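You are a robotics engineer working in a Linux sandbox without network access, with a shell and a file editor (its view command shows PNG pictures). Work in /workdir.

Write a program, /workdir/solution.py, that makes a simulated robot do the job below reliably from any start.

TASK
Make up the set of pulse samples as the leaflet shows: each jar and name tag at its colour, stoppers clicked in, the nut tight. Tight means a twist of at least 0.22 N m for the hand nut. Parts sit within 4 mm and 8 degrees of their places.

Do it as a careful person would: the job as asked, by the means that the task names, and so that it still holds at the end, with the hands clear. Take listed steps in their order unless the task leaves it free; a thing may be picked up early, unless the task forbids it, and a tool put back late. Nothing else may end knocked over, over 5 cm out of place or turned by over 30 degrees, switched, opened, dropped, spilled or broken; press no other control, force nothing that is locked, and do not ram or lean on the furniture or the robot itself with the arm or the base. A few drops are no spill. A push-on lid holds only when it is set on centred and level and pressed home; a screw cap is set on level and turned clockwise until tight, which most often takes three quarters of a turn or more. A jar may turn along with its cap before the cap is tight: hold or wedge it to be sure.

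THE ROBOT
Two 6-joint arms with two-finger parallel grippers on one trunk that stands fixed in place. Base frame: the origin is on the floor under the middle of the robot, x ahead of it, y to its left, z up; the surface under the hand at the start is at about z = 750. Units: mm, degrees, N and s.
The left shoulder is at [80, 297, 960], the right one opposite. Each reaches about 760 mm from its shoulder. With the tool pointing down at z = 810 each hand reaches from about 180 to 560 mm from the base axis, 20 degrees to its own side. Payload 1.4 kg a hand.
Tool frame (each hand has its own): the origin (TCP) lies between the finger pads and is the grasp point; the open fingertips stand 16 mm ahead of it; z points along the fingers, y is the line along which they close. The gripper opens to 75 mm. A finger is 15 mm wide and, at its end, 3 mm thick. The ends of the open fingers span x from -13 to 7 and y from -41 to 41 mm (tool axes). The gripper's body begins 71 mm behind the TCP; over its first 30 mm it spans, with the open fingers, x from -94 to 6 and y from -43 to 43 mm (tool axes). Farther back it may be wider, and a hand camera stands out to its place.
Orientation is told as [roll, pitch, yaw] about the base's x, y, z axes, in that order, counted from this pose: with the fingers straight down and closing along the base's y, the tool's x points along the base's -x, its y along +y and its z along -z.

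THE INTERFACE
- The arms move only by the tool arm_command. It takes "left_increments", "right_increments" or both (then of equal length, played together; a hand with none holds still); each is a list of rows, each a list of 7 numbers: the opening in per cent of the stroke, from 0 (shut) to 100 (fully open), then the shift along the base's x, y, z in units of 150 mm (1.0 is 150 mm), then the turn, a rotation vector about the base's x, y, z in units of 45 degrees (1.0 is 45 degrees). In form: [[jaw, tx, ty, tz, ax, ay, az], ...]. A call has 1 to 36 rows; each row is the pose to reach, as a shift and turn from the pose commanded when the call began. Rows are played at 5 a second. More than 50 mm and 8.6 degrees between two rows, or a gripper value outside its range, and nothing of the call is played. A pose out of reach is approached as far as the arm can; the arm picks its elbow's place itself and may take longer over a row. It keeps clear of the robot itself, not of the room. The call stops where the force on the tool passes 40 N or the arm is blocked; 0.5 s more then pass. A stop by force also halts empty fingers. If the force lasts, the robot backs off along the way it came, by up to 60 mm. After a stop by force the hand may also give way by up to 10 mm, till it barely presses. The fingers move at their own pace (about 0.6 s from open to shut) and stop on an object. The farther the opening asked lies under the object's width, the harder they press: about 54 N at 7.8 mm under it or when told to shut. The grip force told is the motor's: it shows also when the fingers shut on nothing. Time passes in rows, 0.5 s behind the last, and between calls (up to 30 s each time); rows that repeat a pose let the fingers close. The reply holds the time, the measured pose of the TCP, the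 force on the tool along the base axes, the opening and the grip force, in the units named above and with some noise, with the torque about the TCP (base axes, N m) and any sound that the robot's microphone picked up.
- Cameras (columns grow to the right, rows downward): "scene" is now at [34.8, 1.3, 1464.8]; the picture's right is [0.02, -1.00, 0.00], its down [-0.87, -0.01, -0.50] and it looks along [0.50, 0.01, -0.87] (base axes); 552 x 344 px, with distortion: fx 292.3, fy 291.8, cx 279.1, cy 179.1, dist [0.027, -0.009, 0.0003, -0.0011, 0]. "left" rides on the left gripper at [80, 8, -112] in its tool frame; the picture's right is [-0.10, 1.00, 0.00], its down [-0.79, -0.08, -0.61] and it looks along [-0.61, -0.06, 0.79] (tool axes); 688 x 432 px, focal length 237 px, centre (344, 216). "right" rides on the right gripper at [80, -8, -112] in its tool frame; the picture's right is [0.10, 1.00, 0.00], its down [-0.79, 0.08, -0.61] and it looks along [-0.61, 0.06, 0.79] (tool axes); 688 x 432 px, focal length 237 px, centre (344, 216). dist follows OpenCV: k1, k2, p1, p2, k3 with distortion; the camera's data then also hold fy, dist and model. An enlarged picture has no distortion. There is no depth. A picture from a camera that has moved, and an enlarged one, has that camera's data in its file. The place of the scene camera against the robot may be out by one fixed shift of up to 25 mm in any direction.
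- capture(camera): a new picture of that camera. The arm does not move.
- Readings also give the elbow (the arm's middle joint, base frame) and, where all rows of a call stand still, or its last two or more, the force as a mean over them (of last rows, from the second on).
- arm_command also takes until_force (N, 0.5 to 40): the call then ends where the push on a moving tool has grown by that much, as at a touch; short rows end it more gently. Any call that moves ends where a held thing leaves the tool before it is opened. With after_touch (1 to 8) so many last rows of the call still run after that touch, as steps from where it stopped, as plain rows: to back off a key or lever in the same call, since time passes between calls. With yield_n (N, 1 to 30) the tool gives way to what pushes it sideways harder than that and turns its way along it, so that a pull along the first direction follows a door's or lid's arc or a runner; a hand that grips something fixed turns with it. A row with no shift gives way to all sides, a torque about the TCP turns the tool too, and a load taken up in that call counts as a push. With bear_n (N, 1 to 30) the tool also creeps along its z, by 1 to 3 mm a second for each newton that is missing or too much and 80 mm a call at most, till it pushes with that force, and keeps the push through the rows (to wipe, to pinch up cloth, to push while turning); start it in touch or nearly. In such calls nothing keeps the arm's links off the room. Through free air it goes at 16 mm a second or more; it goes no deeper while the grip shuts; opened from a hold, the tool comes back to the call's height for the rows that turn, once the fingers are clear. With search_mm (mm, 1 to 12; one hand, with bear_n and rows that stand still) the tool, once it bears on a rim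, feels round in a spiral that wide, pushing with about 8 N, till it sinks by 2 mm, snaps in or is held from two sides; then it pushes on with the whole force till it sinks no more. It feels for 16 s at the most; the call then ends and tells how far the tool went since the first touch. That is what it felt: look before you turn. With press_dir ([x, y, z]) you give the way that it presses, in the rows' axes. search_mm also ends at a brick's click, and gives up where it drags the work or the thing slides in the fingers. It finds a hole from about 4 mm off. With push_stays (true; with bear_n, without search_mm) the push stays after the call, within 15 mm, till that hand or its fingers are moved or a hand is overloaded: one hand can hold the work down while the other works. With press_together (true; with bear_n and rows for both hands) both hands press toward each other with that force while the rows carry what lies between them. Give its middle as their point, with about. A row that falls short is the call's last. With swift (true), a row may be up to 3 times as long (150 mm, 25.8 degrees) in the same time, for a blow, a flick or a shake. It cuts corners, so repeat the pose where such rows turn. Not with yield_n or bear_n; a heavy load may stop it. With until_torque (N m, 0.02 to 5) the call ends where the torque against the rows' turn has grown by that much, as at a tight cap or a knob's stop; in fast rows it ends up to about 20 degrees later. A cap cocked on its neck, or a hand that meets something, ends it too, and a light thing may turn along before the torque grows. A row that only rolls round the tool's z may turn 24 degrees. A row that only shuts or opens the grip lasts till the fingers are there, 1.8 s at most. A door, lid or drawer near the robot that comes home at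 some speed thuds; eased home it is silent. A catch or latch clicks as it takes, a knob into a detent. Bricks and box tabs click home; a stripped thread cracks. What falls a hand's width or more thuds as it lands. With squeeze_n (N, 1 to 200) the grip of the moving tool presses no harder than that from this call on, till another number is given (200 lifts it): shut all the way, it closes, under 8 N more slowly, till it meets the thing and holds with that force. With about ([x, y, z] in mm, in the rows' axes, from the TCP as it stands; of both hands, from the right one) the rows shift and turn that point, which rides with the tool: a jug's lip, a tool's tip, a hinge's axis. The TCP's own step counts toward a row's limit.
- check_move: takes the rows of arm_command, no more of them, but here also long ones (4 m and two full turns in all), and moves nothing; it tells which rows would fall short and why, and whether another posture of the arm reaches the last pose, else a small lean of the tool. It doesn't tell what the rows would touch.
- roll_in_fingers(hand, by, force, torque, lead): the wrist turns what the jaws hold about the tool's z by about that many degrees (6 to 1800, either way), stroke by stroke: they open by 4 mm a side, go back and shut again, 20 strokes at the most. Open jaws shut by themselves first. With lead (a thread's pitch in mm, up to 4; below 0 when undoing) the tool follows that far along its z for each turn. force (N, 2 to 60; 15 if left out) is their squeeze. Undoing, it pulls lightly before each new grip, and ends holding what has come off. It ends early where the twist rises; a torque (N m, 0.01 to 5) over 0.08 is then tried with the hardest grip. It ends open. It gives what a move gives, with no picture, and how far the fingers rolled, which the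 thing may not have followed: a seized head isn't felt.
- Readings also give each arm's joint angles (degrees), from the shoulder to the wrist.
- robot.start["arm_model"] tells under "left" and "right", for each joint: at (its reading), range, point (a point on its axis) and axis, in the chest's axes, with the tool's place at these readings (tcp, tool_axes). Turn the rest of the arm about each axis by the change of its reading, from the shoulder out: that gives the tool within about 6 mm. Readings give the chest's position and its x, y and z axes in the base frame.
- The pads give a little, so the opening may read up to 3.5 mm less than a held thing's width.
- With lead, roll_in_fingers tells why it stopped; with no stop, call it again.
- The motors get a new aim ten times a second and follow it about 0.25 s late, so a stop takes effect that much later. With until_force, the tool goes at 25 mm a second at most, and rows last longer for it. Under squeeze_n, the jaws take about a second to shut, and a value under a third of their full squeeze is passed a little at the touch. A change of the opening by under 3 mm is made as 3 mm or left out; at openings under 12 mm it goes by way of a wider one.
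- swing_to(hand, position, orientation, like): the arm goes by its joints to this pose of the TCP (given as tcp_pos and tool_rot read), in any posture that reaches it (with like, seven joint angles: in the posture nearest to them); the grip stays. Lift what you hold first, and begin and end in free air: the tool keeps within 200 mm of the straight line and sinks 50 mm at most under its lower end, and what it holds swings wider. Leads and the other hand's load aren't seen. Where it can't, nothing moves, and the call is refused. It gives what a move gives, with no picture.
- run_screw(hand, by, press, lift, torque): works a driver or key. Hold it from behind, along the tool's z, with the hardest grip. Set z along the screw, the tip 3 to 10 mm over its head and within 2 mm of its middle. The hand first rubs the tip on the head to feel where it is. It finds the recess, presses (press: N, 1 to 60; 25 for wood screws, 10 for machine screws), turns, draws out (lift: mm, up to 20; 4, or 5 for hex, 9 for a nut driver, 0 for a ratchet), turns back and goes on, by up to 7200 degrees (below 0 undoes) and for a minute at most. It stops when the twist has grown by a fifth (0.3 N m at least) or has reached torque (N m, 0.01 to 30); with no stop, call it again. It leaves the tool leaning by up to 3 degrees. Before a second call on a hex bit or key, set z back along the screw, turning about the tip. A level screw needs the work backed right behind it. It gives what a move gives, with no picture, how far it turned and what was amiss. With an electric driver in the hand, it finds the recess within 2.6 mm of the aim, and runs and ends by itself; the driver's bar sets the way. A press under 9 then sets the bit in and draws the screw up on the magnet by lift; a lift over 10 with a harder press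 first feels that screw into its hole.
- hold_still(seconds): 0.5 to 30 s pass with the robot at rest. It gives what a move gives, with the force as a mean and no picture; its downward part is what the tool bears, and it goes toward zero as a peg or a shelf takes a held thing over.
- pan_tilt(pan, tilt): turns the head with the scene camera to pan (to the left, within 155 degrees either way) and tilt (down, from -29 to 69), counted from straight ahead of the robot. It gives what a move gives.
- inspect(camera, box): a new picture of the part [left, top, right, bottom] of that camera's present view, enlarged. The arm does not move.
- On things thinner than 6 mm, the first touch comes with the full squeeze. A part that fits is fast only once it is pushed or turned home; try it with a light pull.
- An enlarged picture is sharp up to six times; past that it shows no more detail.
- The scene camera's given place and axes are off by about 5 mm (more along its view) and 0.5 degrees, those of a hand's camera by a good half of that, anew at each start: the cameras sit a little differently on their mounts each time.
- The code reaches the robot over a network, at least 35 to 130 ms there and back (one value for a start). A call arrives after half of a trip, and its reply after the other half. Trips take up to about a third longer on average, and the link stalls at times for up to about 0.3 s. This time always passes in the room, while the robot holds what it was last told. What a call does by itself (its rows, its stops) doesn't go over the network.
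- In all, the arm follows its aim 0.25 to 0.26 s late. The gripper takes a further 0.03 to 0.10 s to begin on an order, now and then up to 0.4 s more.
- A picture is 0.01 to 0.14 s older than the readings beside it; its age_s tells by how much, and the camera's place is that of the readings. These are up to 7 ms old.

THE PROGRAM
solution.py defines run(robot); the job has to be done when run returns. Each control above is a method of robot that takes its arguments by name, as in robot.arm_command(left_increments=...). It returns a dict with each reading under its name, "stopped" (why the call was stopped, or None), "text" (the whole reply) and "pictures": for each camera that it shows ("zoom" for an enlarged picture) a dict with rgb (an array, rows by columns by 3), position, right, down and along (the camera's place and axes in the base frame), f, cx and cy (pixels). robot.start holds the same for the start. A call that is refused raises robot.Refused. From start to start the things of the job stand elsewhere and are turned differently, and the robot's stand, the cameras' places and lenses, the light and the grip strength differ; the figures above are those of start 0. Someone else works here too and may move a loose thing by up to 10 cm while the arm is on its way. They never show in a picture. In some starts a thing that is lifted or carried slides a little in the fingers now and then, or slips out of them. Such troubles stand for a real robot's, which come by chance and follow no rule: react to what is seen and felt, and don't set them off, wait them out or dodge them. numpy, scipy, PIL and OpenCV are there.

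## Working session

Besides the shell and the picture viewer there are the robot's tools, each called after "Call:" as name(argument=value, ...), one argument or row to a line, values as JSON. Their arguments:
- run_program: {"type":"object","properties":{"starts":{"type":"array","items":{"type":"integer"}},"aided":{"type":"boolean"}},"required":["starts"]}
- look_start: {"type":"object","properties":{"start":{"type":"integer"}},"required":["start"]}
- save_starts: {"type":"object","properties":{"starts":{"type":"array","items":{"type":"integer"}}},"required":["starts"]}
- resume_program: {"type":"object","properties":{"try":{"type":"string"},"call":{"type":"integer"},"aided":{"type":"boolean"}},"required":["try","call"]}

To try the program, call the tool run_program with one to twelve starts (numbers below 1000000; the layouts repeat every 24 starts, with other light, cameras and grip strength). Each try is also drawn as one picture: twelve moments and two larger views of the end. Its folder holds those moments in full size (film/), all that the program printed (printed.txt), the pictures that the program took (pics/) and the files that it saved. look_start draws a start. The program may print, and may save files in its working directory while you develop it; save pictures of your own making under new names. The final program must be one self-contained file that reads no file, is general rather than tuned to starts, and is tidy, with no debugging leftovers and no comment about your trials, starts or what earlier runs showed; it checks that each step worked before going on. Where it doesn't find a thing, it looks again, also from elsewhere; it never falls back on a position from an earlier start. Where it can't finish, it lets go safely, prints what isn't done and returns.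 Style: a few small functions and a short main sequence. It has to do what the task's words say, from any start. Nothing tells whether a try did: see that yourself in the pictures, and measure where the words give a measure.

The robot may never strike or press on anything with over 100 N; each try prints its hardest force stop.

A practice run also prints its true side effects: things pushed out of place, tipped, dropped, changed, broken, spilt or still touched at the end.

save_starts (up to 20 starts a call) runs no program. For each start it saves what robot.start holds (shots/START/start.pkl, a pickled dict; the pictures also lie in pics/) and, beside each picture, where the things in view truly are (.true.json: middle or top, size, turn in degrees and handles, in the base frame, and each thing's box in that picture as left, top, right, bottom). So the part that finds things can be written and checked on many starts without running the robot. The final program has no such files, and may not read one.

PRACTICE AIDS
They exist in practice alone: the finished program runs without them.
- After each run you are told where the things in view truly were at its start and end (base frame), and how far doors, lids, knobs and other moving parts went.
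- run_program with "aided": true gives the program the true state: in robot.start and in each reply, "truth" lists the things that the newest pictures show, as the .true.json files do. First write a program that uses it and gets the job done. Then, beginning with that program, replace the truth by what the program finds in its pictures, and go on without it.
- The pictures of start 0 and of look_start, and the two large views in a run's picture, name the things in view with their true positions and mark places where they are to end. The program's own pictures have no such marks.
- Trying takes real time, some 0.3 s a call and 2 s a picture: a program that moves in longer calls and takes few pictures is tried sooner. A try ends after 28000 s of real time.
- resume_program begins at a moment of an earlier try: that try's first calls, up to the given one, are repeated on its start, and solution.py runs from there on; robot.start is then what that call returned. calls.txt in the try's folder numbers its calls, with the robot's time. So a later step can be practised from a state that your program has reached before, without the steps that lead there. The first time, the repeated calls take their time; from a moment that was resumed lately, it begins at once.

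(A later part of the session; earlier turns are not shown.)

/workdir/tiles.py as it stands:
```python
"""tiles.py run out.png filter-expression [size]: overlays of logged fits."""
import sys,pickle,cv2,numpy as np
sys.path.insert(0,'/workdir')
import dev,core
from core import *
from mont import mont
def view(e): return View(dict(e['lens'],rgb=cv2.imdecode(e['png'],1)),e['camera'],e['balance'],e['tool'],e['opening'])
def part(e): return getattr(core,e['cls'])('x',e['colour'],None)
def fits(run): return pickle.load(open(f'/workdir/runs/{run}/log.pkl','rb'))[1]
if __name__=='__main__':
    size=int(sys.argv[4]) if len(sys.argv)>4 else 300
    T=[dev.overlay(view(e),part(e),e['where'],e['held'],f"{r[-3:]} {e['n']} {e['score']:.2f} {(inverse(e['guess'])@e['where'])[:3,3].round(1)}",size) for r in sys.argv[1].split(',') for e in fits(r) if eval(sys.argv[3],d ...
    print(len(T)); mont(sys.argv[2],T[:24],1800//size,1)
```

```bash
cd /workdir && cat src/c_arm.py
```

```text
# ---------------------------------------------------------------- an arm

class Arm:
    """One arm: its chain of joints, the errors of that chain, and moves that allow for the joints' friction."""

    JOINTS = [0, 1, 3, 4, 5, 6]
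    # How far off each may be: base shift and turn, joint zeros, tool shift and turn, and the joints' play.
    DOUBT = np.r_[25, 25, 10, np.radians([0.6, 1.2, 0.1, 3, 1, 1, 3, 3, 3]), 1, 1, 1,
                  np.radians([0.3, 0.3, 0.3] + [0.04] * 6)]
    PLAY = np.radians([0.14, 0.04, 0.03, 0.06, 0.07, 0.09])
    SAG = np.radians([0, 0.37, 0, 0.72, 0, 0])  # how far each link droops when it is held out level
    STIFFNESS = np.array([80, 80, 80, 10, 10, 10]) * 1e3  # N mm / rad
    WRIST = np.array([0, 0, 0, 1, 1, 1])

    def __init__(self, robot, name):
        self.robot, self.name, self.side = robot, name, 1 if name == "left" else -1
        model = robot.start["arm_model"][name]
        chest = frame(robot.start["chest axes"], robot.start["chest position"])
        self.zero = np.radians(model["at"])[self.JOINTS]
        self.limits = np.radians(model["range"])[self.JOINTS]
        self.points = apply(chest, model["point"])[self.JOINTS]
        axes = np.array(model["axis"])[self.JOINTS] @ chest[:3, :3].T
        self.axes = axes / np.linalg.norm(axes, axis=1)[:, None]
        self.home = chest @ frame(model["tool_axes"], model["tcp"])
        self.read_mount = inverse(self.home) @ camera_pose(robot.start["pictures"][name])
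        self.mount = self.read_mount
        self.errors, self.sightings = np.zeros(len(self.DOUBT)), []
        self.friction = np.radians([[0.45, 1.2, 1.0, 0.75, 0.65, 0.65], [0.45, 1.5, 1.2, 0.7, 0.65, 0.65]])
        self.way, self.jaw, self.parked, self.balance = np.zeros(6), 100.0, False, 0.0
        self.part, self.held = None, np.eye(4)  # the part in the hand, and its pose in the tool's frame
        self.heard = ""
        self.note(robot.start)
        self.aim = self.joints

    def chain(self, joints):
        """The pose that the robot reads at these joint angles, and its Jacobian."""
        link, axes, points = np.eye(4), [], []
        for axis, point, angle in zip(self.axes, self.points, joints - self.zero):
            axes.append(link[:3, :3] @ axis)
            points.append(apply(link, point))
            step = pose(turn=axis * angle)
            step[:3, 3] = point - step[:3, :3] @ point
            link = link @ step
        link = link @ self.home
        return link, np.r_[np.cross(axes, link[:3, 3] - np.array(points)).T, np.transpose(axes)]

    def unchain(self, goal, joints):
        """The joint angles that read as this pose, and how far they fall short (mm)."""
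        weight = np.array([1, 1, 1, 200, 200, 200.0])
        for _ in range(25):
            now, jacobian = self.chain(joints)
            error, jacobian = gap(now, goal) * weight, jacobian * weight[:, None]
            if np.abs(error).max() < 0.005:
                break
            step = np.linalg.solve(jacobian.T @ jacobian + 4 * np.eye(6), jacobian.T @ error)
            joints = np.clip(joints + step / max(1, np.abs(step).max() / 0.5), *self.limits.T)
        return joints, np.abs(error).max()

    def corrections(self, errors, way):
        shoulder = pose(self.points[0])
        return (shoulder @ pose(errors[:3], errors[3:6]) @ inverse(shoulder),
                errors[6:12] - (self.PLAY + errors[18:]) * way, pose(errors[12:15], errors[15:18]))

    def sag(self, joints):
        return self.SAG * np.sin(np.cumsum(joints) - joints[0])

    def tool(self, joints=None, way=None, errors=None):
        """Where the tool truly is, as far as the calibration knows."""
        joints = self.joints if joints is None else joints
        base, zeros, flange = self.corrections(self.errors if errors is None else errors,
                                               self.way if way is None else way)
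        return base @ self.chain(joints + zeros + self.sag(joints))[0] @ flange

    def solve(self, goal, joints=None):
        """The joint readings that bring the tool truly to a pose, and how far they fall short (mm)."""
        base, zeros, flange = self.corrections(self.errors, self.way)
        if joints is None:
            heading = self.heading(goal[:3, 3])
            joints = np.r_[-self.side * heading, np.radians([45, 65, 55, 90, 0])]
        joints, short = self.unchain(inverse(base) @ goal @ inverse(flange), joints + zeros + self.sag(joints))
        return joints - zeros - self.sag(joints - zeros), short

    def nearest(self, goal):
        """This pose, drawn toward the shoulder as far as it takes to bring it well within reach."""
        for _ in range(12):
            joints, short = self.solve(goal)
            if short < 0.1 and joints[2] > 22 * DEG:
                break
            heading = self.heading(goal[:3, 3])
            goal = at(-8 * np.cos(heading), -8 * np.sin(heading)) @ goal
        return goal

    def heading(self, point):
        return np.arctan2(point[1] - self.points[0, 1], point[0] - self.points[0, 0])

    def note(self, reply):
        """Takes in the readings of a reply."""
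        joints = np.radians(reply[self.name + "_joint angles"])[self.JOINTS]
        read, jacobian = self.chain(joints)
        self.joints = joints + np.linalg.pinv(jacobian[:3]) @ (reply[self.name + "_tcp_pos"] - read[:3, 3])
        self.width = reply[self.name + "_width"]
        self.heard += str(reply.get("heard") or "")

    def play(self, commands, jaws=None, **options):
        """Plays commanded joint angles, one row each, and returns the last reply."""
        rows, last = [], self.aim
        for joints, jaw in zip(commands, jaws or [self.jaw] * len(commands)):
            step = gap(self.chain(last)[0], self.chain(joints)[0])
            count = int(max(np.linalg.norm(step[:3]) / 44, np.linalg.norm(step[3:]) / (8.2 * DEG))) + 1
            rows += [(last + (joints - last) * (k + 1) / count, jaw) for k in range(count)]
            last = joints
        self.parked = False
        for first in range(0, len(rows), 36):
            start, units = self.chain(self.aim)[0], np.repeat([150, 45 * DEG], 3)
            steps = [[float(jaw), *(gap(start, self.chain(joints)[0]) / units).tolist()]
                     for joints, jaw in rows[first:first + 36]]
            reply = self.robot.arm_command(**{self.name + "_increments": steps}, **options)
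            self.note(reply)
            self.aim, self.jaw = rows[first:first + 36][-1]
            if reply["stopped"] or "out of reach" in reply["text"]:
                self.swing(self.tool(), self.joints)
                if "until_torque" not in options:
                    raise Trouble(f"a move of the {self.name} arm fell short: {reply['stopped'] or 'out of reach'}")
                break
        return reply

    def shifts(self, joints):
        """How the turn of each joint shifts the part in the hand, or else the tool."""
        tool, jacobian = self.chain(joints)
        return jacobian[:3] + np.cross(jacobian[3:].T, tool[:3, :3] @ self.held[:3, 3]).T

    def bearing(self, joints, push=0.0):
        """The command at which the arm rests at these joint angles, carries its load and pushes down (N)."""
        load = self.part.weight if self.part else 0.0
        return (joints + (self.friction[0] - self.friction[1]) / 2 * (1 - self.WRIST)
                + self.shifts(joints)[2] * (load - push) / self.STIFFNESS)

    def follow(self, path, hold=4, free=True, **options):
        """Leads the joints along a path, each commanded ahead by what its friction will take."""
        commands, last, push = [], self.joints, np.zeros(6)
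        for joints in path:
            push = np.clip(push + (joints - last) / (0.08 * DEG), -1, 1)
            self.way = np.clip(self.way + (joints - last) / self.PLAY, -1, 1)
            commands.append(self.bearing(joints) + push * self.friction.mean(0))
            last = joints
        before = self.joints
        reply = self.play(commands + commands[-1:] * hold, **options)
        if free and hold >= 3 and not reply["stopped"]:
            short = np.clip((last - self.joints) * push, -0.6 * DEG, 0.6 * DEG) * (np.abs(last - before) > 0.4 * DEG)
            self.friction = np.maximum(self.friction + 0.2 * short * [push == 1, push == -1], 0.1 * DEG)
        return reply

    def route(self, goals, pace):
        """Joint angles along straight lines through the goals, easing in and out of each."""
        path, start, joints = [], self.tool(), self.joints
        for goal in goals:
            step = gap(start, goal)
            turn = np.abs(self.solve(goal, joints)[0] - joints).max()
            count = int(max(np.linalg.norm(step[:3]), 5 * max(turn, np.linalg.norm(step[3:])) / DEG) / pace) + 1
            for share in np.arange(1, count + 1) / count:
                eased = 0.5 * share + 0.25 * (1 - np.cos(np.pi * share))
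                joints, short = self.solve(moved(start, step * eased), joints)
                path.append(joints)
            path += [joints] * (2 if goal is not goals[-1] else 0)
            if short > 8:
                raise Trouble(f"the {self.name} arm cannot reach {goal[:3, 3].round()}")
            start = goal
        return path

    def move(self, *goals, pace=25.0, **options):
        """Takes the tool through these poses, by about pace mm a row."""
        return self.follow(self.route(goals, pace), **options)

    def rock(self, command, joints, strength=2.0, rows=18):
        """Rocks some joints round a command, less and less, which frees them of their friction."""
        wave = np.sign(np.sin((np.arange(rows)[:, None] + [0.5, 2.5, 0.5, 0.5, 1.5, 0.5]) * np.pi / 2))
        size = np.linspace(strength, 0.5, rows)[:, None] * self.friction.mean(0) * joints
        self.way = self.way * (1 - joints)
        return self.play([*(command + wave * size), command])

    def dip(self, joints):
        """The turn of the shoulder that lowers the tool by a millimetre, and the shift that this gives."""
        shift = self.shifts(joints)[:, 1]
        return np.eye(6)[1] / -shift[2], shift / -shift[2]

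    def sink(self, depth):
        """Lowers the tool by the shoulder alone, which keeps it on a known path."""
        turn = self.dip(self.joints)[0]
        command = self.bearing(self.joints + turn * depth) + np.sign(turn) * self.friction.mean(0)
        step = (command - self.aim) * (1 - self.WRIST)
        self.play([self.aim + step * min(k / 7, 1) for k in range(2, 11)])

    def over(self, goal):
        """How far the held part, or else the tool, is over a pose."""
        return (self.tool() @ self.held)[2, 3] - goal[2, 3]

    def miss(self, goal):
        """The shift (x, y) and turn by which the shoulder alone would miss a pose with the held part or the tool."""
        error = gap(self.tool() @ self.held, goal)
        return np.r_[(error[:3] + self.dip(self.joints)[1] * error[2])[:2], error[5]]

    def nudge(self, miss):
        """The turns of the wrist that make up for a miss, with that of the shoulder that keeps the height."""
        shifts, (turn, slope) = self.shifts(self.joints)[:, 3:], self.dip(self.joints)
        step = np.linalg.solve(np.r_[(shifts + np.outer(slope, shifts[2]))[:2], self.chain(self.joints)[1][5:, 3:]], miss)
        return np.r_[0, 0, 0, step] + turn * (shifts[2] @ step)

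    def trim(self, goal, within, height=np.inf, angle=3.0):
        """Turns the wrist till the miss of a pose is small; the shoulder too, where it is over or under by height."""
        command = self.bearing(self.joints)
        for k in range(4):
            miss, over = self.miss(goal), self.over(goal)
            DEBUG(f'      trim {k} {miss[:2]} {over:.1f} {miss[2]/DEG:.2f}')
            if np.linalg.norm(miss[:2]) < within and abs(over) < height and abs(miss[2]) < angle * DEG:
                break
            joints = self.WRIST + np.eye(6)[1] * (abs(over) > height)
            command = command + (self.nudge(miss) + self.dip(self.joints)[0] * over) * joints * (0.8 if k else 1)
            self.rock(command, joints)

    def press(self, force):
        """Pushes straight down with a force (N) on what the hand bears on, and eases off again."""
        return self.play([self.bearing(self.joints, force * share) for share in (0.25, 0.5, 0.75, 1, 1, 1, 1, 0.5, 0.1)])

    def open_to(self, width, **options):
        """Sets the fingers to an opening (mm) while the arm stays where it is."""
        return self.play([self.bearing(self.joints)] * 4, [np.clip(width / 0.75, 0, 100)] * 4, **options)

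    def swing(self, goal, like=None):
        """A quick move through free air, after which the commanded pose is known again."""
        joints = self.solve(goal, like)[0]
        command = self.chain(joints)[0]
        self.note(self.robot.swing_to(hand=self.name, position=command[:3, 3].tolist(),
                                      orientation=to_angles(command).tolist(),
                                      like=np.insert(joints / DEG, 2, 0).tolist()))
        self.aim, self.parked = joints, False

    def park(self):
        """Takes the hand up and out to its side, clear of the work and of the scene camera's view."""
        if not self.parked:
            here = self.tool()
            if here[2, 3] < 910:
                self.move(self.nearest(raised(here, 920 - here[2, 3])), hold=0)
            self.swing(pointing((60, 500 * self.side, 990), 85 * DEG * self.side, 0))
            self.parked = True

    def look(self, point=None, zoom=1.0):
        """A picture from the hand camera, enlarged around a point if one is given."""
        if point is None:
            picture = self.robot.capture(camera=self.name)["pictures"][self.name]
            self.balance = balance_of(picture)
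        else:
            picture = enlarge(self.robot, self.name, apply(inverse(self.tool() @ self.mount), point), zoom)
        self.joints = self.unchain(camera_pose(picture) @ inverse(self.read_mount), self.joints)[0]
        return View(picture, self.tool() @ self.mount, self.balance, self.tool(), self.width)

    def find_fingers(self):
        """Learns where the camera sits from its picture of the open fingers; True if they were clear."""
        view = self.look(apply(self.tool(), (0, 0, -10)), 2.6)
        bare = View(view.lens, self.read_mount)
        guess = np.eye(4)
        for reaches in ((26, 18, 12), (8, 5, 3, 3)):
            guess, share, _ = fit(bare, finger_outline(), guess, (6, 6, 6, 0.2, 0.2, 0.2), reaches)
        if share > 0.6:
            self.mount = inverse(guess) @ self.read_mount
        return share > 0.6

    def learn(self, camera):
        """Fits the arm's errors anew, with one more true pose of its camera."""
        self.sightings.append((self.joints, self.way, camera))

        def misfit(errors):
            gaps = [gap(self.tool(joints, way, errors) @ self.mount, seen) for joints, way, seen in self.sightings]
            return np.r_[(gaps / np.repeat([0.7, 0.17 * DEG], 3)).ravel(), errors / self.DOUBT]

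        self.errors = least_squares(misfit, self.errors, x_scale=self.DOUBT, max_nfev=8).x


def calibrate(arm, tray):
    """Looks at the tray from a range of postures and learns the arm's errors from it."""
    # The tool's place before the tray's middle (x, y to the arm's side, z), its heading, tilt and lean.
    stands = ((-110, 140, 170, 0, 0, 0), (-60, 200, 135, -35, 5, 12), (-110, 30, 130, 0, 20, -15),
              (-20, 40, 150, -35, 25, 0), (-150, 190, 120, 10, -8, -12), (-10, 170, 125, -50, 12, -10),
              (-70, -20, 125, 20, 22, 12), (-70, 120, 115, 25, 10, 0))
    fingers, arm.sightings = False, []
    for x, y, z, heading, tilt, lean in stands:
        place = apply(tray, (x, y * arm.side, z))
        goal = pointing(place, heading * DEG * arm.side, tilt * DEG) @ pose(turn=(lean * DEG * arm.side, 0, 0))
        if arm.solve(goal)[1] > 0.1:
            continue
        if not fingers:
            arm.swing(goal)
            arm.open_to(75)
            fingers = arm.find_fingers()
            arm.jaw = 0
        arm.move(goal, hold=5)
        view = arm.look()
        guess = swivel(view, TRAY, tray, 9 if not arm.sightings else 3)
        seen, share, count = fit(view, TRAY, guess, (30, 30, 30, 6, 6, 6), (8, 6, 4, 3, 2, 2))
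        if share > 0.55 and count > 200:
            arm.learn(tray @ inverse(seen) @ view.camera)
    arm.park()
    if not fingers or len(arm.sightings) < 4:
        raise Trouble(f"the {arm.name} hand camera cannot make out its fingers and the tray")
```

```bash
cd /workdir && cat src/d_scene.py src/e_bench.py src/f_plan.py
```

```text
# ---------------------------------------------------------------- the scene camera

def table_grid(height, step):
    """Points of a level grid over the whole work area."""
    xs, ys = np.arange(190, 830, step), np.arange(-720, 760, step)
    return np.stack(np.broadcast_arrays(xs[:, None], ys[None], float(height)), -1)


def patches(view, mask, height):
    """The patches of a mask, laid onto a level plane; each is a list of points, the largest comes first."""
    grid = table_grid(height, 2.0)
    laid = (view.sample(view.pixels(grid), mask.astype(np.float32)) > 0.5) & view.shows(grid)
    laid = cv2.morphologyEx(laid.astype(np.uint8), cv2.MORPH_CLOSE, np.ones((3, 3)))
    rims = sorted(cv2.findContours(laid, cv2.RETR_EXTERNAL, cv2.CHAIN_APPROX_NONE)[0], key=cv2.contourArea)
    return [grid[cv2.drawContours(0 * laid, [rim], 0, 1, -1) > 0][:, :2] for rim in rims[:-4:-1] if len(rim) > 60]


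def lengthwise(patch, height):
    """The pose in the middle of a long patch, with y along it."""
    across = np.linalg.eigh(np.cov(patch.T))[1][:, 0]
    return at(*patch.mean(0), height, np.arctan2(across[1] * np.sign(across[0]), abs(across[0])))


def clearest(views, point):
    """The view that has this point nearest to its middle."""
    return min(views, key=lambda view: np.abs(2 * view.pixels(point) / view.image.shape[1::-1] - 1).max())


def hunt(views, part, free):
    """The best place for a part on the free cells of the table's grid, and its score."""
    grid = table_grid(TABLE + part.foot + 0.7 * part.height, 4.0)
    share = np.max([view.sample(view.pixels(grid), view.face(part.colour)) * view.shows(grid) for view in views], 0)
    share = cv2.GaussianBlur(share * free, (0, 0), 2.0)
    found = [(None, 0.0)]
    for point in grid[(share > 0.2) & (share == cv2.dilate(share, np.ones((9, 9))))]:
        where, score = part.find(clearest(views, point), at(*point[:2], TABLE + part.foot), 28)
        cell = np.clip(np.round((where[:2, 3] - grid[0, 0, :2]) / 4).astype(int), 0, np.array(free.shape) - 1)
        found.append((where, score * free[tuple(cell)]))
    return max(found, key=lambda entry: entry[1])


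def table_top(view):
    """Which cells of the table's grid lie on the mat."""
    grid = table_grid(TABLE, 4.0)
    mat = np.linalg.norm(tint(view.image) - tint(shade("mat")), axis=-1) < 0.06
    hull = cv2.convexHull(((patches(view, mat, TABLE)[0] - grid[0, 0, :2])[:, ::-1] / 4).astype(np.int32))
    return cv2.erode(cv2.fillConvexPoly(np.zeros(grid.shape[:2], np.uint8), hull, 1), np.ones((5, 5))) > 0


def leaflet(view, tray):
    """The leaflet as an obstacle: a wall over the front edge of the white patch behind the tray."""
    paper = (view.face("white") > 0.3) & (view.image.mean(-1) > shade("mat").mean() + 0.15)
    for patch in patches(view, paper, TABLE):
        if len(patch) > 2000 and abs(patch[:, 1].mean() - tray[1, 3]) < 350 and patch[:, 0].mean() > tray[0, 3]:
            hull = cv2.convexHull(patch.astype(np.float32))[:, 0]
            edges = np.stack([hull, np.roll(hull, 1, 0)], 1)
            front = max(edges, key=lambda e: abs(e[0, 1] - e[1, 1]) * (e[:, 0].mean() < patch[:, 0].mean()))
            wall = lengthwise(np.linspace(*front, 3), TABLE)
            places = apply(inverse(wall), np.c_[patch, 0 * patch[:, 0]])
            sides = np.percentile(places[places[:, 0] < 25, 1], [0, 100])
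            return [solid(wall @ at(100, sides.mean()), 100, np.ptp(sides) / 2, 0, 330)]
    return []


class Head:
    """The scene camera, with the error of its given pose as far as the tray reveals it."""

    def __init__(self, robot):
        self.robot = robot
        self.shift, self.twist, self.balance = np.eye(4), np.eye(4), 0.0
        self.camera = camera_pose(robot.start["pictures"]["scene"])

    def look(self, point=None, zoom=1.0):
        if point is None:
            picture = self.robot.capture(camera="scene")["pictures"]["scene"]
            self.balance = balance_of(picture)
        else:
            picture = enlarge(self.robot, "scene", apply(inverse(self.camera), point), zoom)
        self.camera = self.shift @ camera_pose(picture) @ self.twist
        return View(picture, self.camera, self.balance)

    def find_tray(self, last):
        """The tray's pose, from the long wood-coloured patch and then from its rings and slots."""
        view = self.look()
        wood = patches(view, tint(view.image) @ np.float32([1, 0, -1]) > 0.45, TRAY_TOP)
        guesses = [lengthwise(patch, TRAY_TOP) @ at(16, -8) for patch in wood]
        for guess in guesses if last is None else [last, *guesses]:
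            view = self.look(guess[:3, 3], 2.6)
            if last is None:
                guess, spread = swivel(view, TRAY, guess, 3), (30, 30, 20, 0.4, 0.4, 5)
            else:
                guess, spread = shuffle(view, TRAY, guess), (10, 10, 0.1, 0.01, 0.01, 3)
            seen, share, _ = fit(view, TRAY, guess, spread, (6, 4, 3, 2, 2))
            if share > (0.45 if last is None else 0.25):
                return seen
        return None

    def align(self, seen):
        """Takes the tray as level and at its true height, which corrects the camera; returns its pose."""
        tray = at(*seen[:2, 3], TRAY_TOP, yaw_of(seen))
        given = inverse(self.shift) @ self.camera @ inverse(self.twist)
        self.camera = tray @ inverse(seen) @ self.camera
        self.shift = pose(self.camera[:3, 3] - given[:3, 3])
        self.twist = inverse(self.shift @ given) @ self.camera
        return tray


# ---------------------------------------------------------------- the bench

class Bench:
    """The robot and all that it knows about the things before it."""

    def __init__(self, robot):
        self.robot, self.head = robot, Head(robot)
        self.arms = [Arm(robot, "left"), Arm(robot, "right")]
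        self.jars = [Jar(f"{c} jar", c, at(0, y, POCKET_FLOOR)) for c, y in POCKET_Y.items()]
        self.stoppers = [Stopper(f"stopper of the {jar.name}", "white", raised(jar.home, 53)) for jar in self.jars]
        self.tags = [Tag(f"{c} name tag", c, at(SLOT_X, y, SLOT_FLOOR)) for c, y in POCKET_Y.items()]
        self.bar, self.nut = Bar("keeper bar", "brown", at(z=BAR_TOP - 10)), Nut("hand nut", "black", at(z=BAR_TOP + 8))
        self.parts = [*self.jars, *self.stoppers, *self.tags, self.bar, self.nut]
        self.tray, self.table, self.fixtures, self.tight = None, None, [], False

    def solids(self, *without):
        """All obstacles but the table and these parts."""
        result = [solid(self.tray @ at(x=-13), 48, 222, 0, 0), solid(self.tray, 0, 0, 8, 54),
                  solid(self.tray, 0, 0, 4, 82), solid(at(), 182, 435, 0, 875),
                  *(solid(at(*arm.points[0]), 0, 0, 60, 200) for arm in self.arms), *self.fixtures]
        for part in self.parts:
            if part.pose is not None and part not in without:
                result += part.solids(part.pose)
        return np.array(result)

    def free(self, margin):
        """Which cells of the table's grid have this much room round them."""
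        grid = table_grid(0, 4.0)
        return self.table & (distances(self.solids(), grid.reshape(-1, 3)).min(1).reshape(grid.shape[:2]) > margin)

    def survey(self):
        """Clears the scene camera's view and finds the tray and the parts."""
        for arm in self.arms:
            arm.park()
        seen = self.head.find_tray(self.tray)
        if seen is None:
            raise Trouble("the tray is not to be seen")
        first = self.tray is None
        self.tray = self.head.align(seen) if first else seen
        wide = self.head.look()
        if first:
            self.table, self.fixtures = table_top(wide), leaflet(wide, self.tray)
        views = [self.head.look(np.array([x, y, TABLE]), 2.6) for x in (320, 600) for y in (430, 0, -430)]
        for part in self.parts:
            if part.done:
                part.pose = self.tray @ part.home
            elif part.pose is not None:
                where, score = part.find(clearest(views, part.pose[:3, 3]), part.pose, 6)
                part.pose = where if score > part.clear else None
        self.search([wide], views)

    def look_around(self):
        """Looks for lost parts from other sides, with the hand cameras."""
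        for arm in self.arms:
            views = []
            for x, y, heading in ((330, 480, 10), (420, 300, -10), (360, 100, -25)):
                arm.swing(pointing((x, y * arm.side, 980), heading * DEG * arm.side, -10 * DEG))
                views.append(arm.look())
            arm.park()
            self.search(views, views)

    def search(self, wide_views, views):
        """Searches the whole table in these views for the parts whose place is not known."""
        lost = [part for part in self.parts if part.pose is None]
        for part in sorted(lost, key=lambda p: (p.rank, p.colour in ("black", "white"), p.colour)):
            if part is self.bar:
                guesses = [lengthwise(patch, TABLE + part.foot) for wide in wide_views
                           for patch in patches(wide, wide.face("brown") > 0.4, TABLE + 22)]
                found = [part.find(clearest(views, guess[:3, 3]), guess, 14) for guess in guesses]
                where, score = max([(None, 0.0), *found], key=lambda entry: entry[1])
            else:
                where, score = hunt(views, part, self.free(part.room))
            DEBUG('   search', part.name, round(score, 2), None if where is None else where[:3, 3])
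            if score > part.clear:
                part.pose = where
                self.fixtures += part.stand(where)


# ---------------------------------------------------------------- planning

def gripper_points(opening):
    """Points on the outside of the fingers, the gripper's body and its camera, in the tool's frame."""
    points = [(x, side * (opening / 2 + thickness), z) for z in np.linspace(-60, 16, 20) for side in (1, -1)
              for x in np.linspace(max(finger_back(z), -94), 6, int((6 - finger_back(z)) / 9) + 2)
              for thickness in (0, finger_thickness(z))]
    points += [(x, y, -62) for x in np.linspace(-94, 6, 9) for y in np.linspace(-45, 45, 9)]
    points += [(x, y, z) for x in (-94, 8) for y in np.linspace(-45, 45, 7) for z in (-85, -110, -135)]
    points += [(x, y, z) for x, z in ((25, -122), (45, -120), (68, -117), (80, -110), (91, -103), (106, -123))
               for y in (-22, -8, 8, 22)]
    return np.array(points)


def on_tray(goal):
    return goal[2, 3] > TABLE + 1


def strain(arm, tool):
    """How awkward a pose is for the arm; infinite where it, or the air over it, is out of reach."""
    joints, short = arm.solve(tool)
    if short > 0.1 or (np.minimum(joints - arm.limits[:, 0], arm.limits[:, 1] - joints) < 5 * DEG).any():
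        return np.inf
    above, short = arm.solve(raised(tool, max(25, 865 - tool[2, 3])), joints)
    elbow = min(joints[2], above[2] + 10 * DEG) / DEG
    return np.inf if short > 0.1 or elbow < 22 else max(45 - elbow, 0) ** 2 / 80 + (joints[5] / DEG / 60) ** 2


def crowding(solids, points):
    """The cost of how near these points come to the obstacles and the table; infinite if they touch."""
    room = np.r_[distances(solids, points).min(0), points[:, 2].min() - TABLE + 0.5]
    return np.inf if room.min() < 1 else (np.maximum(8 - room, 0) ** 2).sum() / 5


def stance(arm, part, grip, where, solids, points):
    """The cost of holding a part at a pose, and that pose; a round part is turned as suits best."""
    best = (np.inf, where)
    near = solids[distances(solids, np.array([[*where[:2, 3], 0]]))[0] < 200]
    near = near if len(near) else solids[:1]
    for turn in (0, 15, -15, 30, -30, 45, -45, 60, -60, 80, -80, 100, -100) if part.round else (0,):
        turned = at(*where[:3, 3], arm.heading(where[:3, 3]) + turn * DEG) if part.round else where
        cost = crowding(near, apply(turned @ grip, points))
        if cost + (turn / 70) ** 2 < best[0]:
            best = min(best, (cost + strain(arm, turned @ grip), turned), key=lambda entry: entry[0])
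    return best


def best_carry(bench, part, start, goal, limit=np.inf):
    """The cheapest way to take a part from one pose to another: (cost, arm, grip, start, goal), or None."""
    solids, points, best = bench.solids(part), gripper_points(part.width + 2 * part.play), None
    for arm in bench.arms:
        for cost, grip in part.grips(arm.side):
            cost, ends = cost * (part.fussy if on_tray(goal) else 1), []
            for where in (goal, start):
                if cost < limit:
                    more, turned = stance(arm, part, grip, where, solids, points)
                    cost, ends = cost + more, [turned] + ends
            if cost < limit:
                limit, best = cost, (cost, arm, grip, *ends)
    return best


def rests(bench, part):
    """Places where a part may be set down between two holds."""
    if isinstance(part, Tag):
        slots = [bench.tray @ tag.home for tag in bench.tags]
        return [slot for slot in slots if distances(bench.solids(), raised(slot, 20)[None, :3, 3]).min() > 3]
    spots = table_grid(TABLE, 4.0)[bench.free(60)]
    aims = [(300, 0), (330, np.clip(part.pose[1, 3], -150, 150))] if part.round and len(spots) else []
    return [at(*spots[np.linalg.norm(spots[:, :2] - aim, axis=1).argmin()]) for aim in aims]


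def plan(bench, part):
    """The next carry for a part: to its place or, where that is awkward, to a rest on the way; None if there is none."""
    goal = bench.tray @ part.home
    best = best_carry(bench, part, part.pose, goal)
    limit = best[0] - RELAY_COST if best else np.inf
    for rest in rests(bench, part) if limit > 0 else []:
        if np.linalg.norm(gap(rest, part.pose)[:2]) > 50 and np.linalg.norm(gap(rest, goal)[:2]) > 5:
            first = best_carry(bench, part, part.pose, rest, limit)
            second = first and best_carry(bench, part, rest, goal, limit - first[0])
            if second:
                limit, best = first[0] + second[0], first
    return best and best[1:]
```

```bash
cd /workdir && cat src/g_carry.py src/h_nut.py src/i_main.py; cat dev.py; cat summ.py
```

```text
# ---------------------------------------------------------------- carrying

def travel(bench, arm, goal, opening=0.0):
    """Takes the tool up, across and down to a pose, no higher than the things under its way call for."""
    for other in bench.arms:
        if other is not arm:
            other.park()
    if arm.parked:
        arm.swing(arm.nearest(raised(goal, 950 - goal[2, 3])))
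    points, solids, start = gripper_points(max(opening, arm.width))[::2], bench.solids(), arm.tool()
    if arm.part:
        points, solids = np.r_[points, apply(arm.held, arm.part.underside())], bench.solids(arm.part)
    step, level = gap(start, goal) * [1, 1, 0, 1, 1, 1], min(start[2, 3], goal[2, 3])
    for share in np.linspace(0, 1, int(np.linalg.norm(step[:2]) / 15 + np.linalg.norm(step[3:]) / 0.15) + 2):
        spots = apply(moved(start, share * step), points)
        tops = np.where(distances(solids, spots * [1, 1, 0]) < 14, solids[:, -1], TABLE)
        level = max(level, start[2, 3] + (np.where(tops > 900, TABLE, tops).max(1) - spots[:, 2]).max() + 26)
    ways = [arm.nearest(raised(end, level - end[2, 3])) for end in (start, goal) if level > end[2, 3] + 2]
    arm.jaw = arm.jaw if arm.part else min(opening / 0.75, 100)
    arm.move(*ways, goal)


def sight(arm, part, where, reach):
    """Where the hand camera sees a standing part, within reach of where it is thought to be."""
    seen, share = part.spot(arm.look(apply(where, (0, 0, part.height / 2)), part.zoom), where, reach)
    if share < 0.55:
        raise Trouble(f"the {part.name} is not where it was")
    return seen


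def check_hold(arm, view):
    """Measures the held part's pose in the tool's frame anew, allowing for a slide between the fingers."""
    part, guess, pads = arm.part, view.tool @ arm.held, view.tool @ at(z=PAD)
    yaw = 0.01 if part.round else 3
    seen, share = part.locate(view, guess, (0.5, 0.5, 0.5, 0.4, 0.1, yaw), guess[None], held=True)
    ray = (guess[:3, 3] - view.eye) / np.linalg.norm(guess[:3, 3] - view.eye)
    seen[:3, 3] -= ray * (ray @ gap(guess, seen)[:3])
    if share < 0.7:
        poses = around(pads, span(12, 2), (0,), span(12, 2), [(0, turn * DEG, 0) for turn in span(15, 3)])
        slid, more = part.locate(view, guess, (3, 1, 3, 1, 3, yaw), poses @ inverse(pads) @ guess, held=True)
        if more > share + 0.1:
            seen, share = slid, more
    if share < 0.45 or arm.width < part.width - 6:
        raise Trouble(f"the {part.name} is not in the hand")
    arm.held = inverse(view.tool) @ seen


def take_hold(bench, arm, part, grip, start):
    """Lowers the open fingers round a part and shuts them; returns where the part was seen."""
    over = part.height + 12 - apply(grip, (6, 0, 16))[2]
    travel(bench, arm, withdrawn(start @ grip, over), part.width + 2 * part.play)
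    start = part.pose = sight(arm, part, start, 12)
    if np.linalg.norm(gap(arm.tool(), withdrawn(start @ grip, over))[:2]) > 3:
        arm.move(withdrawn(start @ grip, over - 4), pace=10, hold=2)
    arm.move(withdrawn(start @ grip, 1), pace=8)
    arm.trim(start @ grip, 2, part.leeway)
    start = sight(arm, part, start, 4)
    DEBUG("   at grip", gap(start @ grip, arm.tool())[:3])
    if arm.over(start @ grip) > part.leeway + 2:
        raise Trouble(f"the fingers do not get down round the {part.name}")
    shut(arm, part)
    return start


def shut(arm, part):
    arm.open_to(0)
    if not -5 < arm.width - part.width < 3.5:
        raise Trouble(f"the fingers have not got the {part.name} (opening {arm.width} mm)")


def pick(bench, arm, part, grip, start):
    """Takes hold of a part and lifts it clear."""
    start = take_hold(bench, arm, part, grip, start)
    arm.part, arm.held = part, inverse(arm.tool()) @ start
    arm.held[1, 3] -= apply(arm.held, apply(grip, (0, 0, PAD)))[1]
    arm.move(raised(arm.tool(), 22), pace=7, hold=0)


def take_aim(bench, arm, goal):
    """Looks at the held part and at its place in one picture, and returns where that place is seen."""
    part = arm.part
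    view = arm.look(apply(arm.tool() @ arm.held, np.array([0, 0, -5]) - np.array(part.stand_off) / 2), part.aim_zoom)
    check_hold(arm, view)
    if not on_tray(goal):
        return goal
    tray, _, count = fit(view, TRAY, bench.tray, (3, 3, 1, 0.15, 0.15, 0.5), (12, 8, 5, 3, 2))
    DEBUG("   tray", gap(bench.tray, tray) / np.repeat([1, DEG], 3), count)
    if count < 40:
        raise Trouble("the tray is not where it was")
    goal = tray @ inverse(bench.tray) @ goal
    if isinstance(part, Stopper):
        jar, guess = bench.jars[bench.stoppers.index(part)], raised(goal, -53)
        seen, share = jar.locate(view, guess, (2, 2, 0.02, 0.1, 0.1, 0.01), around(guess, span(2, 1), span(2, 1)))
        if share > 0.45:
            goal = at(*gap(guess, seen)[:3]) @ goal
    return goal


def hover(arm, mouth):
    """The tool's pose from which the shoulder alone takes the held part down to a pose."""
    joints = arm.solve(mouth @ inverse(arm.held))[0]
    return arm.tool(joints - 8 * arm.dip(joints)[0])


def enter(arm, mouth):
    """Lines the held part up with the mouth of its place and lowers it in, rocking it on the rim; True if it went in."""
    arm.trim(mouth, 0.6, angle=3 if arm.part.round else 0.5)
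    depth = max(3, arm.part.entry / 6)
    arm.sink(arm.over(mouth) + 2 * depth)
    DEBUG('   sunk', gap(mouth, arm.tool() @ arm.held)[:3], arm.miss(mouth)[:2])
    command = arm.aim + (arm.bearing(arm.joints, 2) - arm.bearing(arm.joints)) * arm.WRIST
    for _ in range(3):
        if arm.over(mouth) < -depth:
            break
        arm.rock(command, arm.WRIST, 3.5, 24)
        DEBUG('   rocked', gap(mouth, arm.tool() @ arm.held)[:3], arm.miss(mouth)[:2])
        command = command + arm.nudge(arm.miss(mouth)) + arm.dip(arm.joints)[0]
    return arm.over(mouth) < -depth


def seat(arm, goal, within):
    """Lowers the held part onto its seat, rocking it where it sticks; True if it got there."""
    for depth in (3, 6, 9):
        path = arm.route([raised(goal, -depth) @ inverse(arm.held)], 4)
        arm.follow(path, free=False)
        DEBUG('   lowered', gap(goal, arm.tool() @ arm.held)[:3])
        if arm.over(goal) > within:
            arm.rock(np.where(arm.WRIST, arm.bearing(path[-1]), arm.aim), arm.WRIST, 2.5, 14)
            DEBUG('   rocked', gap(goal, arm.tool() @ arm.held)[:3])
        if arm.over(goal) < within:
            return True
    return False


def click(arm):
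    """Presses the held stopper harder and harder; True once it is heard to snap in."""
    for force in (14, 20, 26, 32):
        if "snap" not in arm.heard:
            arm.press(force)
            DEBUG('   pressed', force, arm.heard, arm.tool()[:3, 3])
    return "snap" in arm.heard


def let_go(arm, part):
    """Opens the fingers round a part and lifts them clear of it."""
    arm.part, arm.held = None, np.eye(4)
    arm.open_to(part.width + 2 * part.play)
    arm.move(arm.nearest(withdrawn(arm.tool(), part.height + 12 - part.waist)), pace=9, hold=2)


def put(bench, arm, goal):
    """Carries the held part to a pose and works it into its seat there; returns where that seat is seen."""
    part = arm.part
    entry, stand_off = (part.entry, part.stand_off) if on_tray(goal) else (0, (0, 0, 0))
    travel(bench, arm, hover(arm, raised(goal, entry) @ at(*stand_off)))
    for offset in ((-0.5, 0), (-0.5, 0), (-2.5, 0), (-0.5, 2), (-0.5, -2), (1.5, 0)):
        aim = take_aim(bench, arm, goal)
        mouth = at(*apply(at(yaw=arm.heading(aim[:3, 3])), (*offset, entry))) @ aim
        error = gap(arm.tool(), hover(arm, mouth))
        DEBUG('   hover error', error[:3], error[3:] / DEG)
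        if np.linalg.norm(error[:3]) > 6 or np.linalg.norm(error[3:5]) > 2.5 * DEG:
            arm.move(hover(arm, mouth), pace=8)
        seated = (not entry or enter(arm, mouth)) and seat(arm, aim, part.slack)
        if seated and (not (isinstance(part, Stopper) and entry) or click(arm)) or "snap" in arm.heard:
            return aim
        arm.move(raised(arm.tool(), 4 - arm.over(mouth)), hover(arm, raised(aim, entry) @ at(*stand_off)), pace=6)
    raise Trouble(f"the {part.name} does not go in")


def carry(bench, part, arm, grip, start, goal):
    """Takes a part to a pose and checks that it stands there; where that fails, the part is put back."""
    DEBUG(part.name, arm.name, 'tilt', round(np.degrees(np.arccos(-grip[2, 2]))), start[:3, 3], '->', goal[:3, 3])
    arm.heard = ""
    try:
        pick(bench, arm, part, grip, start)
        part.pose = put(bench, arm, goal)
    except (Trouble, bench.robot.Refused) as trouble:
        DEBUG("FAILED", trouble)
        if arm.part and arm.width > part.width - 6 and "snap" not in arm.heard:
            put(bench, arm, part.pose)
        raise
    finally:
        part.done = "snap" in arm.heard
        let_go(arm, part)
    if not part.done:
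        seen = sight(arm, part, part.pose, 4 if on_tray(goal) else 10)
        DEBUG("   rests", gap(part.pose, seen)[:3])
        part.pose, part.done = seen, np.linalg.norm(gap(bench.tray @ part.home, seen)[:3]) < 7


# ---------------------------------------------------------------- tightening

def sweep(arm, grip, where):
    """The headings, in clockwise order, from which an arm can hold the nut on its post."""
    headings = arm.heading(where[:3, 3]) + np.radians(range(90, -91, -10))
    return [heading for heading in headings if strain(arm, at(*where[:3, 3], heading) @ grip) < 9]


def wind(arm, grip, where, heading, step, **options):
    """Takes the tool round the upright axis of a pose to a heading, by step degrees a row."""
    first, path, joints = yaw_of(arm.tool() @ inverse(grip)), [], arm.joints
    for turn in np.linspace(first, heading, int(abs(heading - first) / (step * DEG)) + 2)[1:]:
        joints = arm.solve(at(*where[:3, 3], turn) @ grip, joints)[0]
        path.append(joints)
    return arm.follow(path, **options)


def run_down(bench, arm, grip, first, last):
    """Turns the nut stroke by stroke; True once it sits on the bar and bears a twist well over the one asked for."""
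    nut, resisted = bench.nut, False
    where = take_hold(bench, arm, nut, grip, at(*nut.pose[:3, 3], first))
    for _ in range(int(3600 * DEG / (first - last)) + 4):
        if resisted:
            reply = wind(arm, grip, where, first - 8 * DEG, 1, free=False)
        else:
            reply = wind(arm, grip, raised(where, -1), last, 8, free=False, until_torque=1.5 * TIGHT)
        tight = resisted and reply[arm.name + "_wrist_torque"][2] > 2 * TIGHT
        resisted = bool(reply["stopped"])
        DEBUG('   stroke', round(yaw_of(arm.tool() @ inverse(grip)) / DEG), reply[arm.name + "_wrist_torque"], gap(where, arm.tool() @ inverse(grip))[:3])
        arm.open_to(nut.width + 2 * nut.play)
        wind(arm, grip, raised(where, 1), first, 8)
        view = arm.look(apply(where, (0, 0, nut.height / 2)), nut.zoom)
        seen, share = nut.locate(view, where, (0.5, 0.5, 5, 1, 1, 0.01), around(where, zs=span(4, 1)))
        if share > 0.5:
            where = at(*where[:2, 3], seen[2, 3], first)
            nut.home = at(z=seen[2, 3] - TRAY_TOP)
        DEBUG('   height', where[2, 3] - TRAY_TOP - BAR_TOP)
        if tight and where[2, 3] < TRAY_TOP + BAR_TOP + 3:
            return True
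        shut(arm, nut)
    return False


def tighten(bench):
    """Screws the nut down with the arm that can turn it farthest."""
    grip = bench.nut.grip(15)
    arm, headings = max(((arm, sweep(arm, grip, bench.nut.pose)) for arm in bench.arms), key=lambda entry: len(entry[1]))
    if len(headings) < 4:
        raise Trouble("no hand can turn the nut")
    try:
        if not run_down(bench, arm, grip, headings[0], headings[-1]):
            raise Trouble("the nut does not get tight")
    finally:
        let_go(arm, bench.nut)
    bench.tight = True


# ---------------------------------------------------------------- the job

def prepare(bench):
    """Finds the tray and the parts, and calibrates both arms."""
    bench.survey()
    tray = bench.tray
    for arm in bench.arms:
        calibrate(arm, tray)
    bench.survey()
    if np.linalg.norm(gap(tray, bench.tray)[:3]) > 4:
        raise Trouble("the tray has been moved")


def line_up(bench, parts):
    """The parts still to be fitted, round ones the nearest first; the stoppers, all alike, are dealt out in that order."""
    def remoteness(where):
        return np.inf if where is None else min(np.linalg.norm(where[:2, 3] - arm.points[0, :2]) for arm in bench.arms)

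    todo = [part for part in parts if not part.done]
    if parts is bench.stoppers:
        for part, where in zip(todo[::-1], sorted((part.pose for part in todo), key=remoteness)):
            part.pose = where
    return sorted(todo, key=lambda part: remoteness(part.pose) if part.round else 0)


def fit_next(bench, parts):
    """Fits the first of these parts that a hand can get at, by way of a rest where need be."""
    if any(part.pose is None for part in bench.parts):
        bench.look_around()
    for part in line_up(bench, parts):
        for _ in range(3):
            way = part.pose is not None and plan(bench, part)
            if not way:
                break
            carry(bench, part, *way)
            if part.done:
                return
    raise Trouble("not found or not in reach: " + ", ".join(part.name for part in parts if not part.done))


def persist(bench, step, *arguments):
    """Does a step; after a failure it looks over the bench anew and tries again."""
    for attempt in range(6):
        try:
            if attempt:
                bench.survey()
            return step(bench, *arguments)
        except (Trouble, bench.robot.Refused) as trouble:
            print("Setback:", trouble)
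            DEBUG("SETBACK", trouble)
    raise Trouble("too many setbacks")


def assemble(bench):
    for parts in (bench.jars, bench.stoppers, bench.tags, [bench.bar], [bench.nut]):
        while not all(part.done for part in parts):
            persist(bench, fit_next, parts)
    persist(bench, tighten)


def run(robot):
    bench = Bench(robot)
    try:
        persist(bench, prepare)
        assemble(bench)
    except Trouble:
        print("Not done:", ", ".join([part.name for part in bench.parts if not part.done] + ["tightening the nut"]))
    for arm in bench.arms:
        arm.park()
"""Dev harness: logs replies and draws every fit."""
import os,sys,pickle,time,cv2,numpy as np
import core
from core import *
from mont import mont
np.set_printoptions(precision=2,suppress=True,linewidth=200)
_f=[None]
def DEBUG(*a):
    if _f[0] is None: _f[0]=open('log.txt','w')
    print(*a,file=_f[0],flush=True)
core.DEBUG=DEBUG
LOG=[]; SHOTS=[]; FITS=[]; N=[0]
class Spy:
    def __init__(s,r): s.r=r; s.start=r.start; s.Refused=r.Refused; s.truth=None
    def __getattr__(s,n):
        f=getattr(s.r,n)
        def g(**k):
            N[0]+=1
            rep=f(**k)
            LOG.append((N[0],n,k,{a:b for a,b in rep.items() if a not in('pictures','truth')}))
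            if rep.get('truth'): s.truth=rep['truth']
            t=rep.get('text','')
            snd=[l for l in t.splitlines() if 'sound' in l.lower() or 'heard' in l.lower()]
            if rep.get('stopped') or snd: DEBUG(f'   [{N[0]}] {n} stopped={rep.get("stopped")} {snd}')
            return rep
        return g
def overlay(v,p,w,held,text,size=300):
    mm={'Jar':44,'Stopper':28,'Nut':28,'Tag':34,'Bar':110,'Post':22}.get(type(p).__name__,30)
    im=v.lens['rgb'][...,::-1]
    c=v.pixels(apply(w,(0,0,p.height/2))); s=v.scale(w[:3,3]); k=size/(2*mm*s)
    M=np.array([[k,0,size/2-k*c[0]],[0,k,size/2-k*c[1]]]); o=cv2.warpAffine(im,M,(size,size),flags=cv2.INTER_CUBIC)
    o=np.clip(o*(220/max(np.percentile(o,99),60)),0,255).astype(np.uint8)
    px,n,seen=drawn(v,p.outline(apply(inverse(w),v.eye),True,held),w)
    for q,ok in zip(px*k+M[:,2],seen):
        if ok and np.abs(q).max()<2000: cv2.circle(o,tuple(int(round(x*8)) for x in q),5,(255,0,255),-1,cv2.LINE_AA,3)
    cv2.putText(o,text,(2,12),0,0.42,(0,255,255),1,cv2.LINE_AA); return o
_locate=Part.locate
def locate(self,view,g,spread,poses,held=False):
    w,s=_locate(self,view,g,spread,poses,held)
    d=inverse(g)@w
    DEBUG(f'   [{N[0]}] {"held" if held else "see"} {self.name}: {s:.2f} d{d[:3,3]} r{rotvec(d)/DEG}')
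    SHOTS.append(overlay(view,self,w,held,f'{N[0]} {s:.2f} {d[:3,3].round(1)}'))
    lens={a:b for a,b in view.lens.items() if a!='rgb'}
    FITS.append(dict(n=N[0],cls=type(self).__name__,colour=self.colour,lens=lens,png=cv2.imencode('.png',view.lens['rgb'])[1],camera=view.camera,tool=view.tool,opening=view.opening,
                     balance=(view.image-log_colour(view.lens)).mean((0,1)),guess=g,where=w,held=held,score=s,spread=spread))
    return w,s
Part.locate=locate
def finish(bench=None):
    for i in range(0,len(SHOTS),24): mont(f'fits{i//24}.png',SHOTS[i:i+24],6,1)
    pickle.dump((LOG,FITS),open('log.pkl','wb'))
def guarded(job):
    def run(robot):
        robot=Spy(robot); t=time.time()
        try: job(robot)
        finally: finish(); print(f'real {time.time()-t:.0f}s calls {N[0]}')
    return run

def checkpoint(b, **extra):
    """Pickles the bench at the present call."""
    r=b.robot; holders=[b,b.head,*b.arms]
    for h in holders: h.robot=None
    start=dict(r.start); start.pop('truth',None)
    start['pictures']={k:{**v,'rgb':np.broadcast_to(np.uint8(0),v['rgb'].shape[:2])[...,None][:,:,:0]} for k,v in start['pictures'].items()}
    os.makedirs('ck',exist_ok=True); pickle.dump((b,start,extra),open(f'ck/{N[0]}.pkl','wb'))
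    for h in holders: h.robot=r
def restore(robot, path):
    b,start,extra=pickle.load(open(path,'rb'))
    N[0]=int(os.path.basename(path).split('.')[0]); robot.start=start
    for h in [b,b.head,*b.arms]: h.robot=robot
    return b,extra

_persist=core.persist
def persist(bench,step,*a):
    r=_persist(bench,step,*a); checkpoint(bench); DEBUG(f'CHECKPOINT {N[0]} t={LOG[-1][3].get("time")}'); return r
core.persist=persist
def last_look(robot,bench=None):
    robot.inspect(camera='scene',box=[170,110,382,242])
@guarded
def full(robot):
    core.run(robot); last_look(robot)
def resumed(path):
    @guarded
    def run(robot):
        b,_=restore(robot,path)
        try: core.assemble(b)
        except Trouble as e: print('gave up',e)
        for a in b.arms: a.park()
        last_look(robot)
    return run
"""One line per carry from a run's log."""
import sys,re
for d in sys.argv[1:]:
    print('==',d); cur=None; out=[]
    for l in open(d+'/log.txt'):
        l=l.rstrip()
        m=re.match(r'(\S.*) (left|right) tilt (\d+) \[(.*)\] -> \[(.*)\]',l)
        if m:
            g=m[5].split(); s=m[4].split()
            cur=[f"{m[1].replace('stopper of the','stop').replace(' name','')[:16]:16s} {m[2][0].upper()}{m[3]:2s} {float(s[0]):4.0f},{float(s[1]):4.0f}"+('>rest' if float(g[2])<751 else '     ')]; out.append(cur); continue
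        if cur is None: continue
        m=re.search(r'(see|held) (.*): ([\d.]+) d\[(.*?)\] r\[(.*?)\]',l)
        if m:
            dd=[float(x) for x in m[4].split()]; n=sum(x*x for x in dd)**.5; r=max(abs(float(x)) for x in m[5].split())
            cur.append(f"{m[1][0]}{m[3][1:] if m[3][0]=='0' else '1.0'}"+(f'({n:.0f})' if n>3 else '')+(f'<{r:.0f}>' if r>2.5 else ''))
        elif 'at grip' in l: cur.append('G%.1f'%float(l.split('[')[1].strip(']').split()[2]))
        elif '   tray' in l: cur.append('T'+l.split()[-1])
        elif 'sunk' in l: cur.append('S')
        elif 'rocked' in l: cur.append('r')
        elif 'lowered' in l: cur.append('L%.0f'%float(l.split('[')[1].strip(']').split()[2]))
        elif 'pressed' in l: cur.append('P'+l.split()[1])
        elif 'rests' in l: cur.append('=%s'%','.join('%.0f'%float(x) for x in l.split('[')[1].strip(']').split()))
        elif 'stroke' in l: cur.append('|%s:%s'%(l.split()[1],l.split(']')[0].split()[-1]))
        elif 'height' in l: cur.append('z%.1f'%float(l.split()[1]))
        elif 'SETBACK' in l or 'FAILED' in l: cur.append('!!'+l[:70])
        elif 'stopped=' in l and 'None' not in l: cur.append('!STOP'+l.split('hand):')[-1][:25])
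        elif 'search' in l: cur.append('?'+l.strip()[7:])
        elif 'CHECKPOINT' in l: cur.append('#'+l.split()[1])
    for c in out: print(' '.join(c))
```

```bash
cd /workdir && cat tmp/depth.py && cat tmp/replay.py && nproc && free -g && ls runs | tail -8
```

```text
import sys,re; sys.path.insert(0,'/workdir')
from tiles import *
import dev; Part.locate=dev._locate
cls=sys.argv[2]
for run in sys.argv[1].split(','):
    log=open(f'/workdir/runs/{run}/log.txt').read().splitlines()
    F=fits(run)
    for i,e in enumerate(F):
        if e['cls']!=cls or not e['held'] or (i+1<len(F) and F[i+1]['n']==e['n'] and F[i+1]['held']): continue
        v=view(e); p=part(e); g=e['guess']
        ray=(g[:3,3]-v.eye)/np.linalg.norm(g[:3,3]-v.eye)
        w,s=p.locate(v,e['where'],(5,5,5,0.4,0.1,0.01 if p.round else 3),e['where'][None],True)
        w2,s2=p.locate(v,e['where'],(5,5,5,0.4,5,0.01 if p.round else 3),e['where'][None],True)
        k=[j for j,l in enumerate(log) if l.startswith(f"   [{e['n']}] held")][-1]
        seq=[]
        for l in log[k+1:]:
            if 'held' in l or 'rests' in l or 'FAILED' in l: break
            m=re.match(r'\s+(sunk|rocked|lowered) \[(.*?)\]',l)
            if m: x=[float(t) for t in m[2].split()]; seq.append(f'{m[1][0]}({x[0]:.1f},{x[2]:.1f})')
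        prev=F[i-1]
        print(run[-3:],e['n'],e['colour'][:3],'pick %.2f'%prev['score'] if not prev['held'] else '         ','s %.2f'%s,'ray fit %.1f free %.1f free+pitch %.1f (%.1f deg)'%(ray@gap(g,e['where'])[:3],ray@gap(g,w)[:3],ray@gap(g,w2)[:3],rotvec(inverse(g)@w2)[1]/DEG),'rz %.2f'%ray[2],' '.join(seq))
import sys,re,glob,os; sys.path.insert(0,'/workdir')
from tiles import *
import dev; Part.locate=dev._locate
def bench_at(run,n):
    cks=sorted(int(os.path.basename(f)[:-4]) for f in glob.glob(f'/workdir/runs/{run}/ck/*.pkl'))
    return pickle.load(open(f'/workdir/runs/{run}/ck/{max(c for c in cks if c<n)}.pkl','rb'))[0]
def screened(run,e):
    v=view(e); b=bench_at(run,e['n']); g=e['guess']
    same=[p for p in b.parts if type(p).__name__==e['cls'] and not p.done and (p.colour==e['colour'] and e['cls']!='Stopper' or p.pose is not None and np.linalg.norm(p.pose[:2,3]-g[:2,3])<25)]
    if e['cls']=='Nut': same=[b.nut]
    v.mind(b.solids(*same),g[:3,3]); return v
if __name__=='__main__':
  import time; t0=time.time(); T=[]
  for run in sys.argv[1].split(','):
    for e in fits(run):
        if e['held'] or e['spread'][0]!=8: continue
        v=screened(run,e); p=part(e)
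        w,s=p.spot(v,e['guess'],12 if e['guess'][2,3]<757 else 4)
        d=gap(e['where'],w)[:3]
        if np.linalg.norm(d)>0.8 or s<0.7 or abs(s-e['score'])>0.1:
            print(run[-3:],e['n'],e['cls'],e['colour'],'old %.2f'%e['score'],gap(e['guess'],e['where'])[:3],'new %.2f'%s,gap(e['guess'],w)[:3],len(v.screens))
            T.append(dev.overlay(v,p,w,False,f"{run[-2:]} {e['n']} {s:.2f}"))
  print(time.time()-t0); mont('tmp/t.png',T[:24],6,1)
2
               total        used        free      shared  buff/cache   available
Mem:               3           0           3           0           0           3
Swap:              0           0           0
023_start5
024_start2
025_start2
026_start2
027_start96
027_start97
027_start98
027_start99
```

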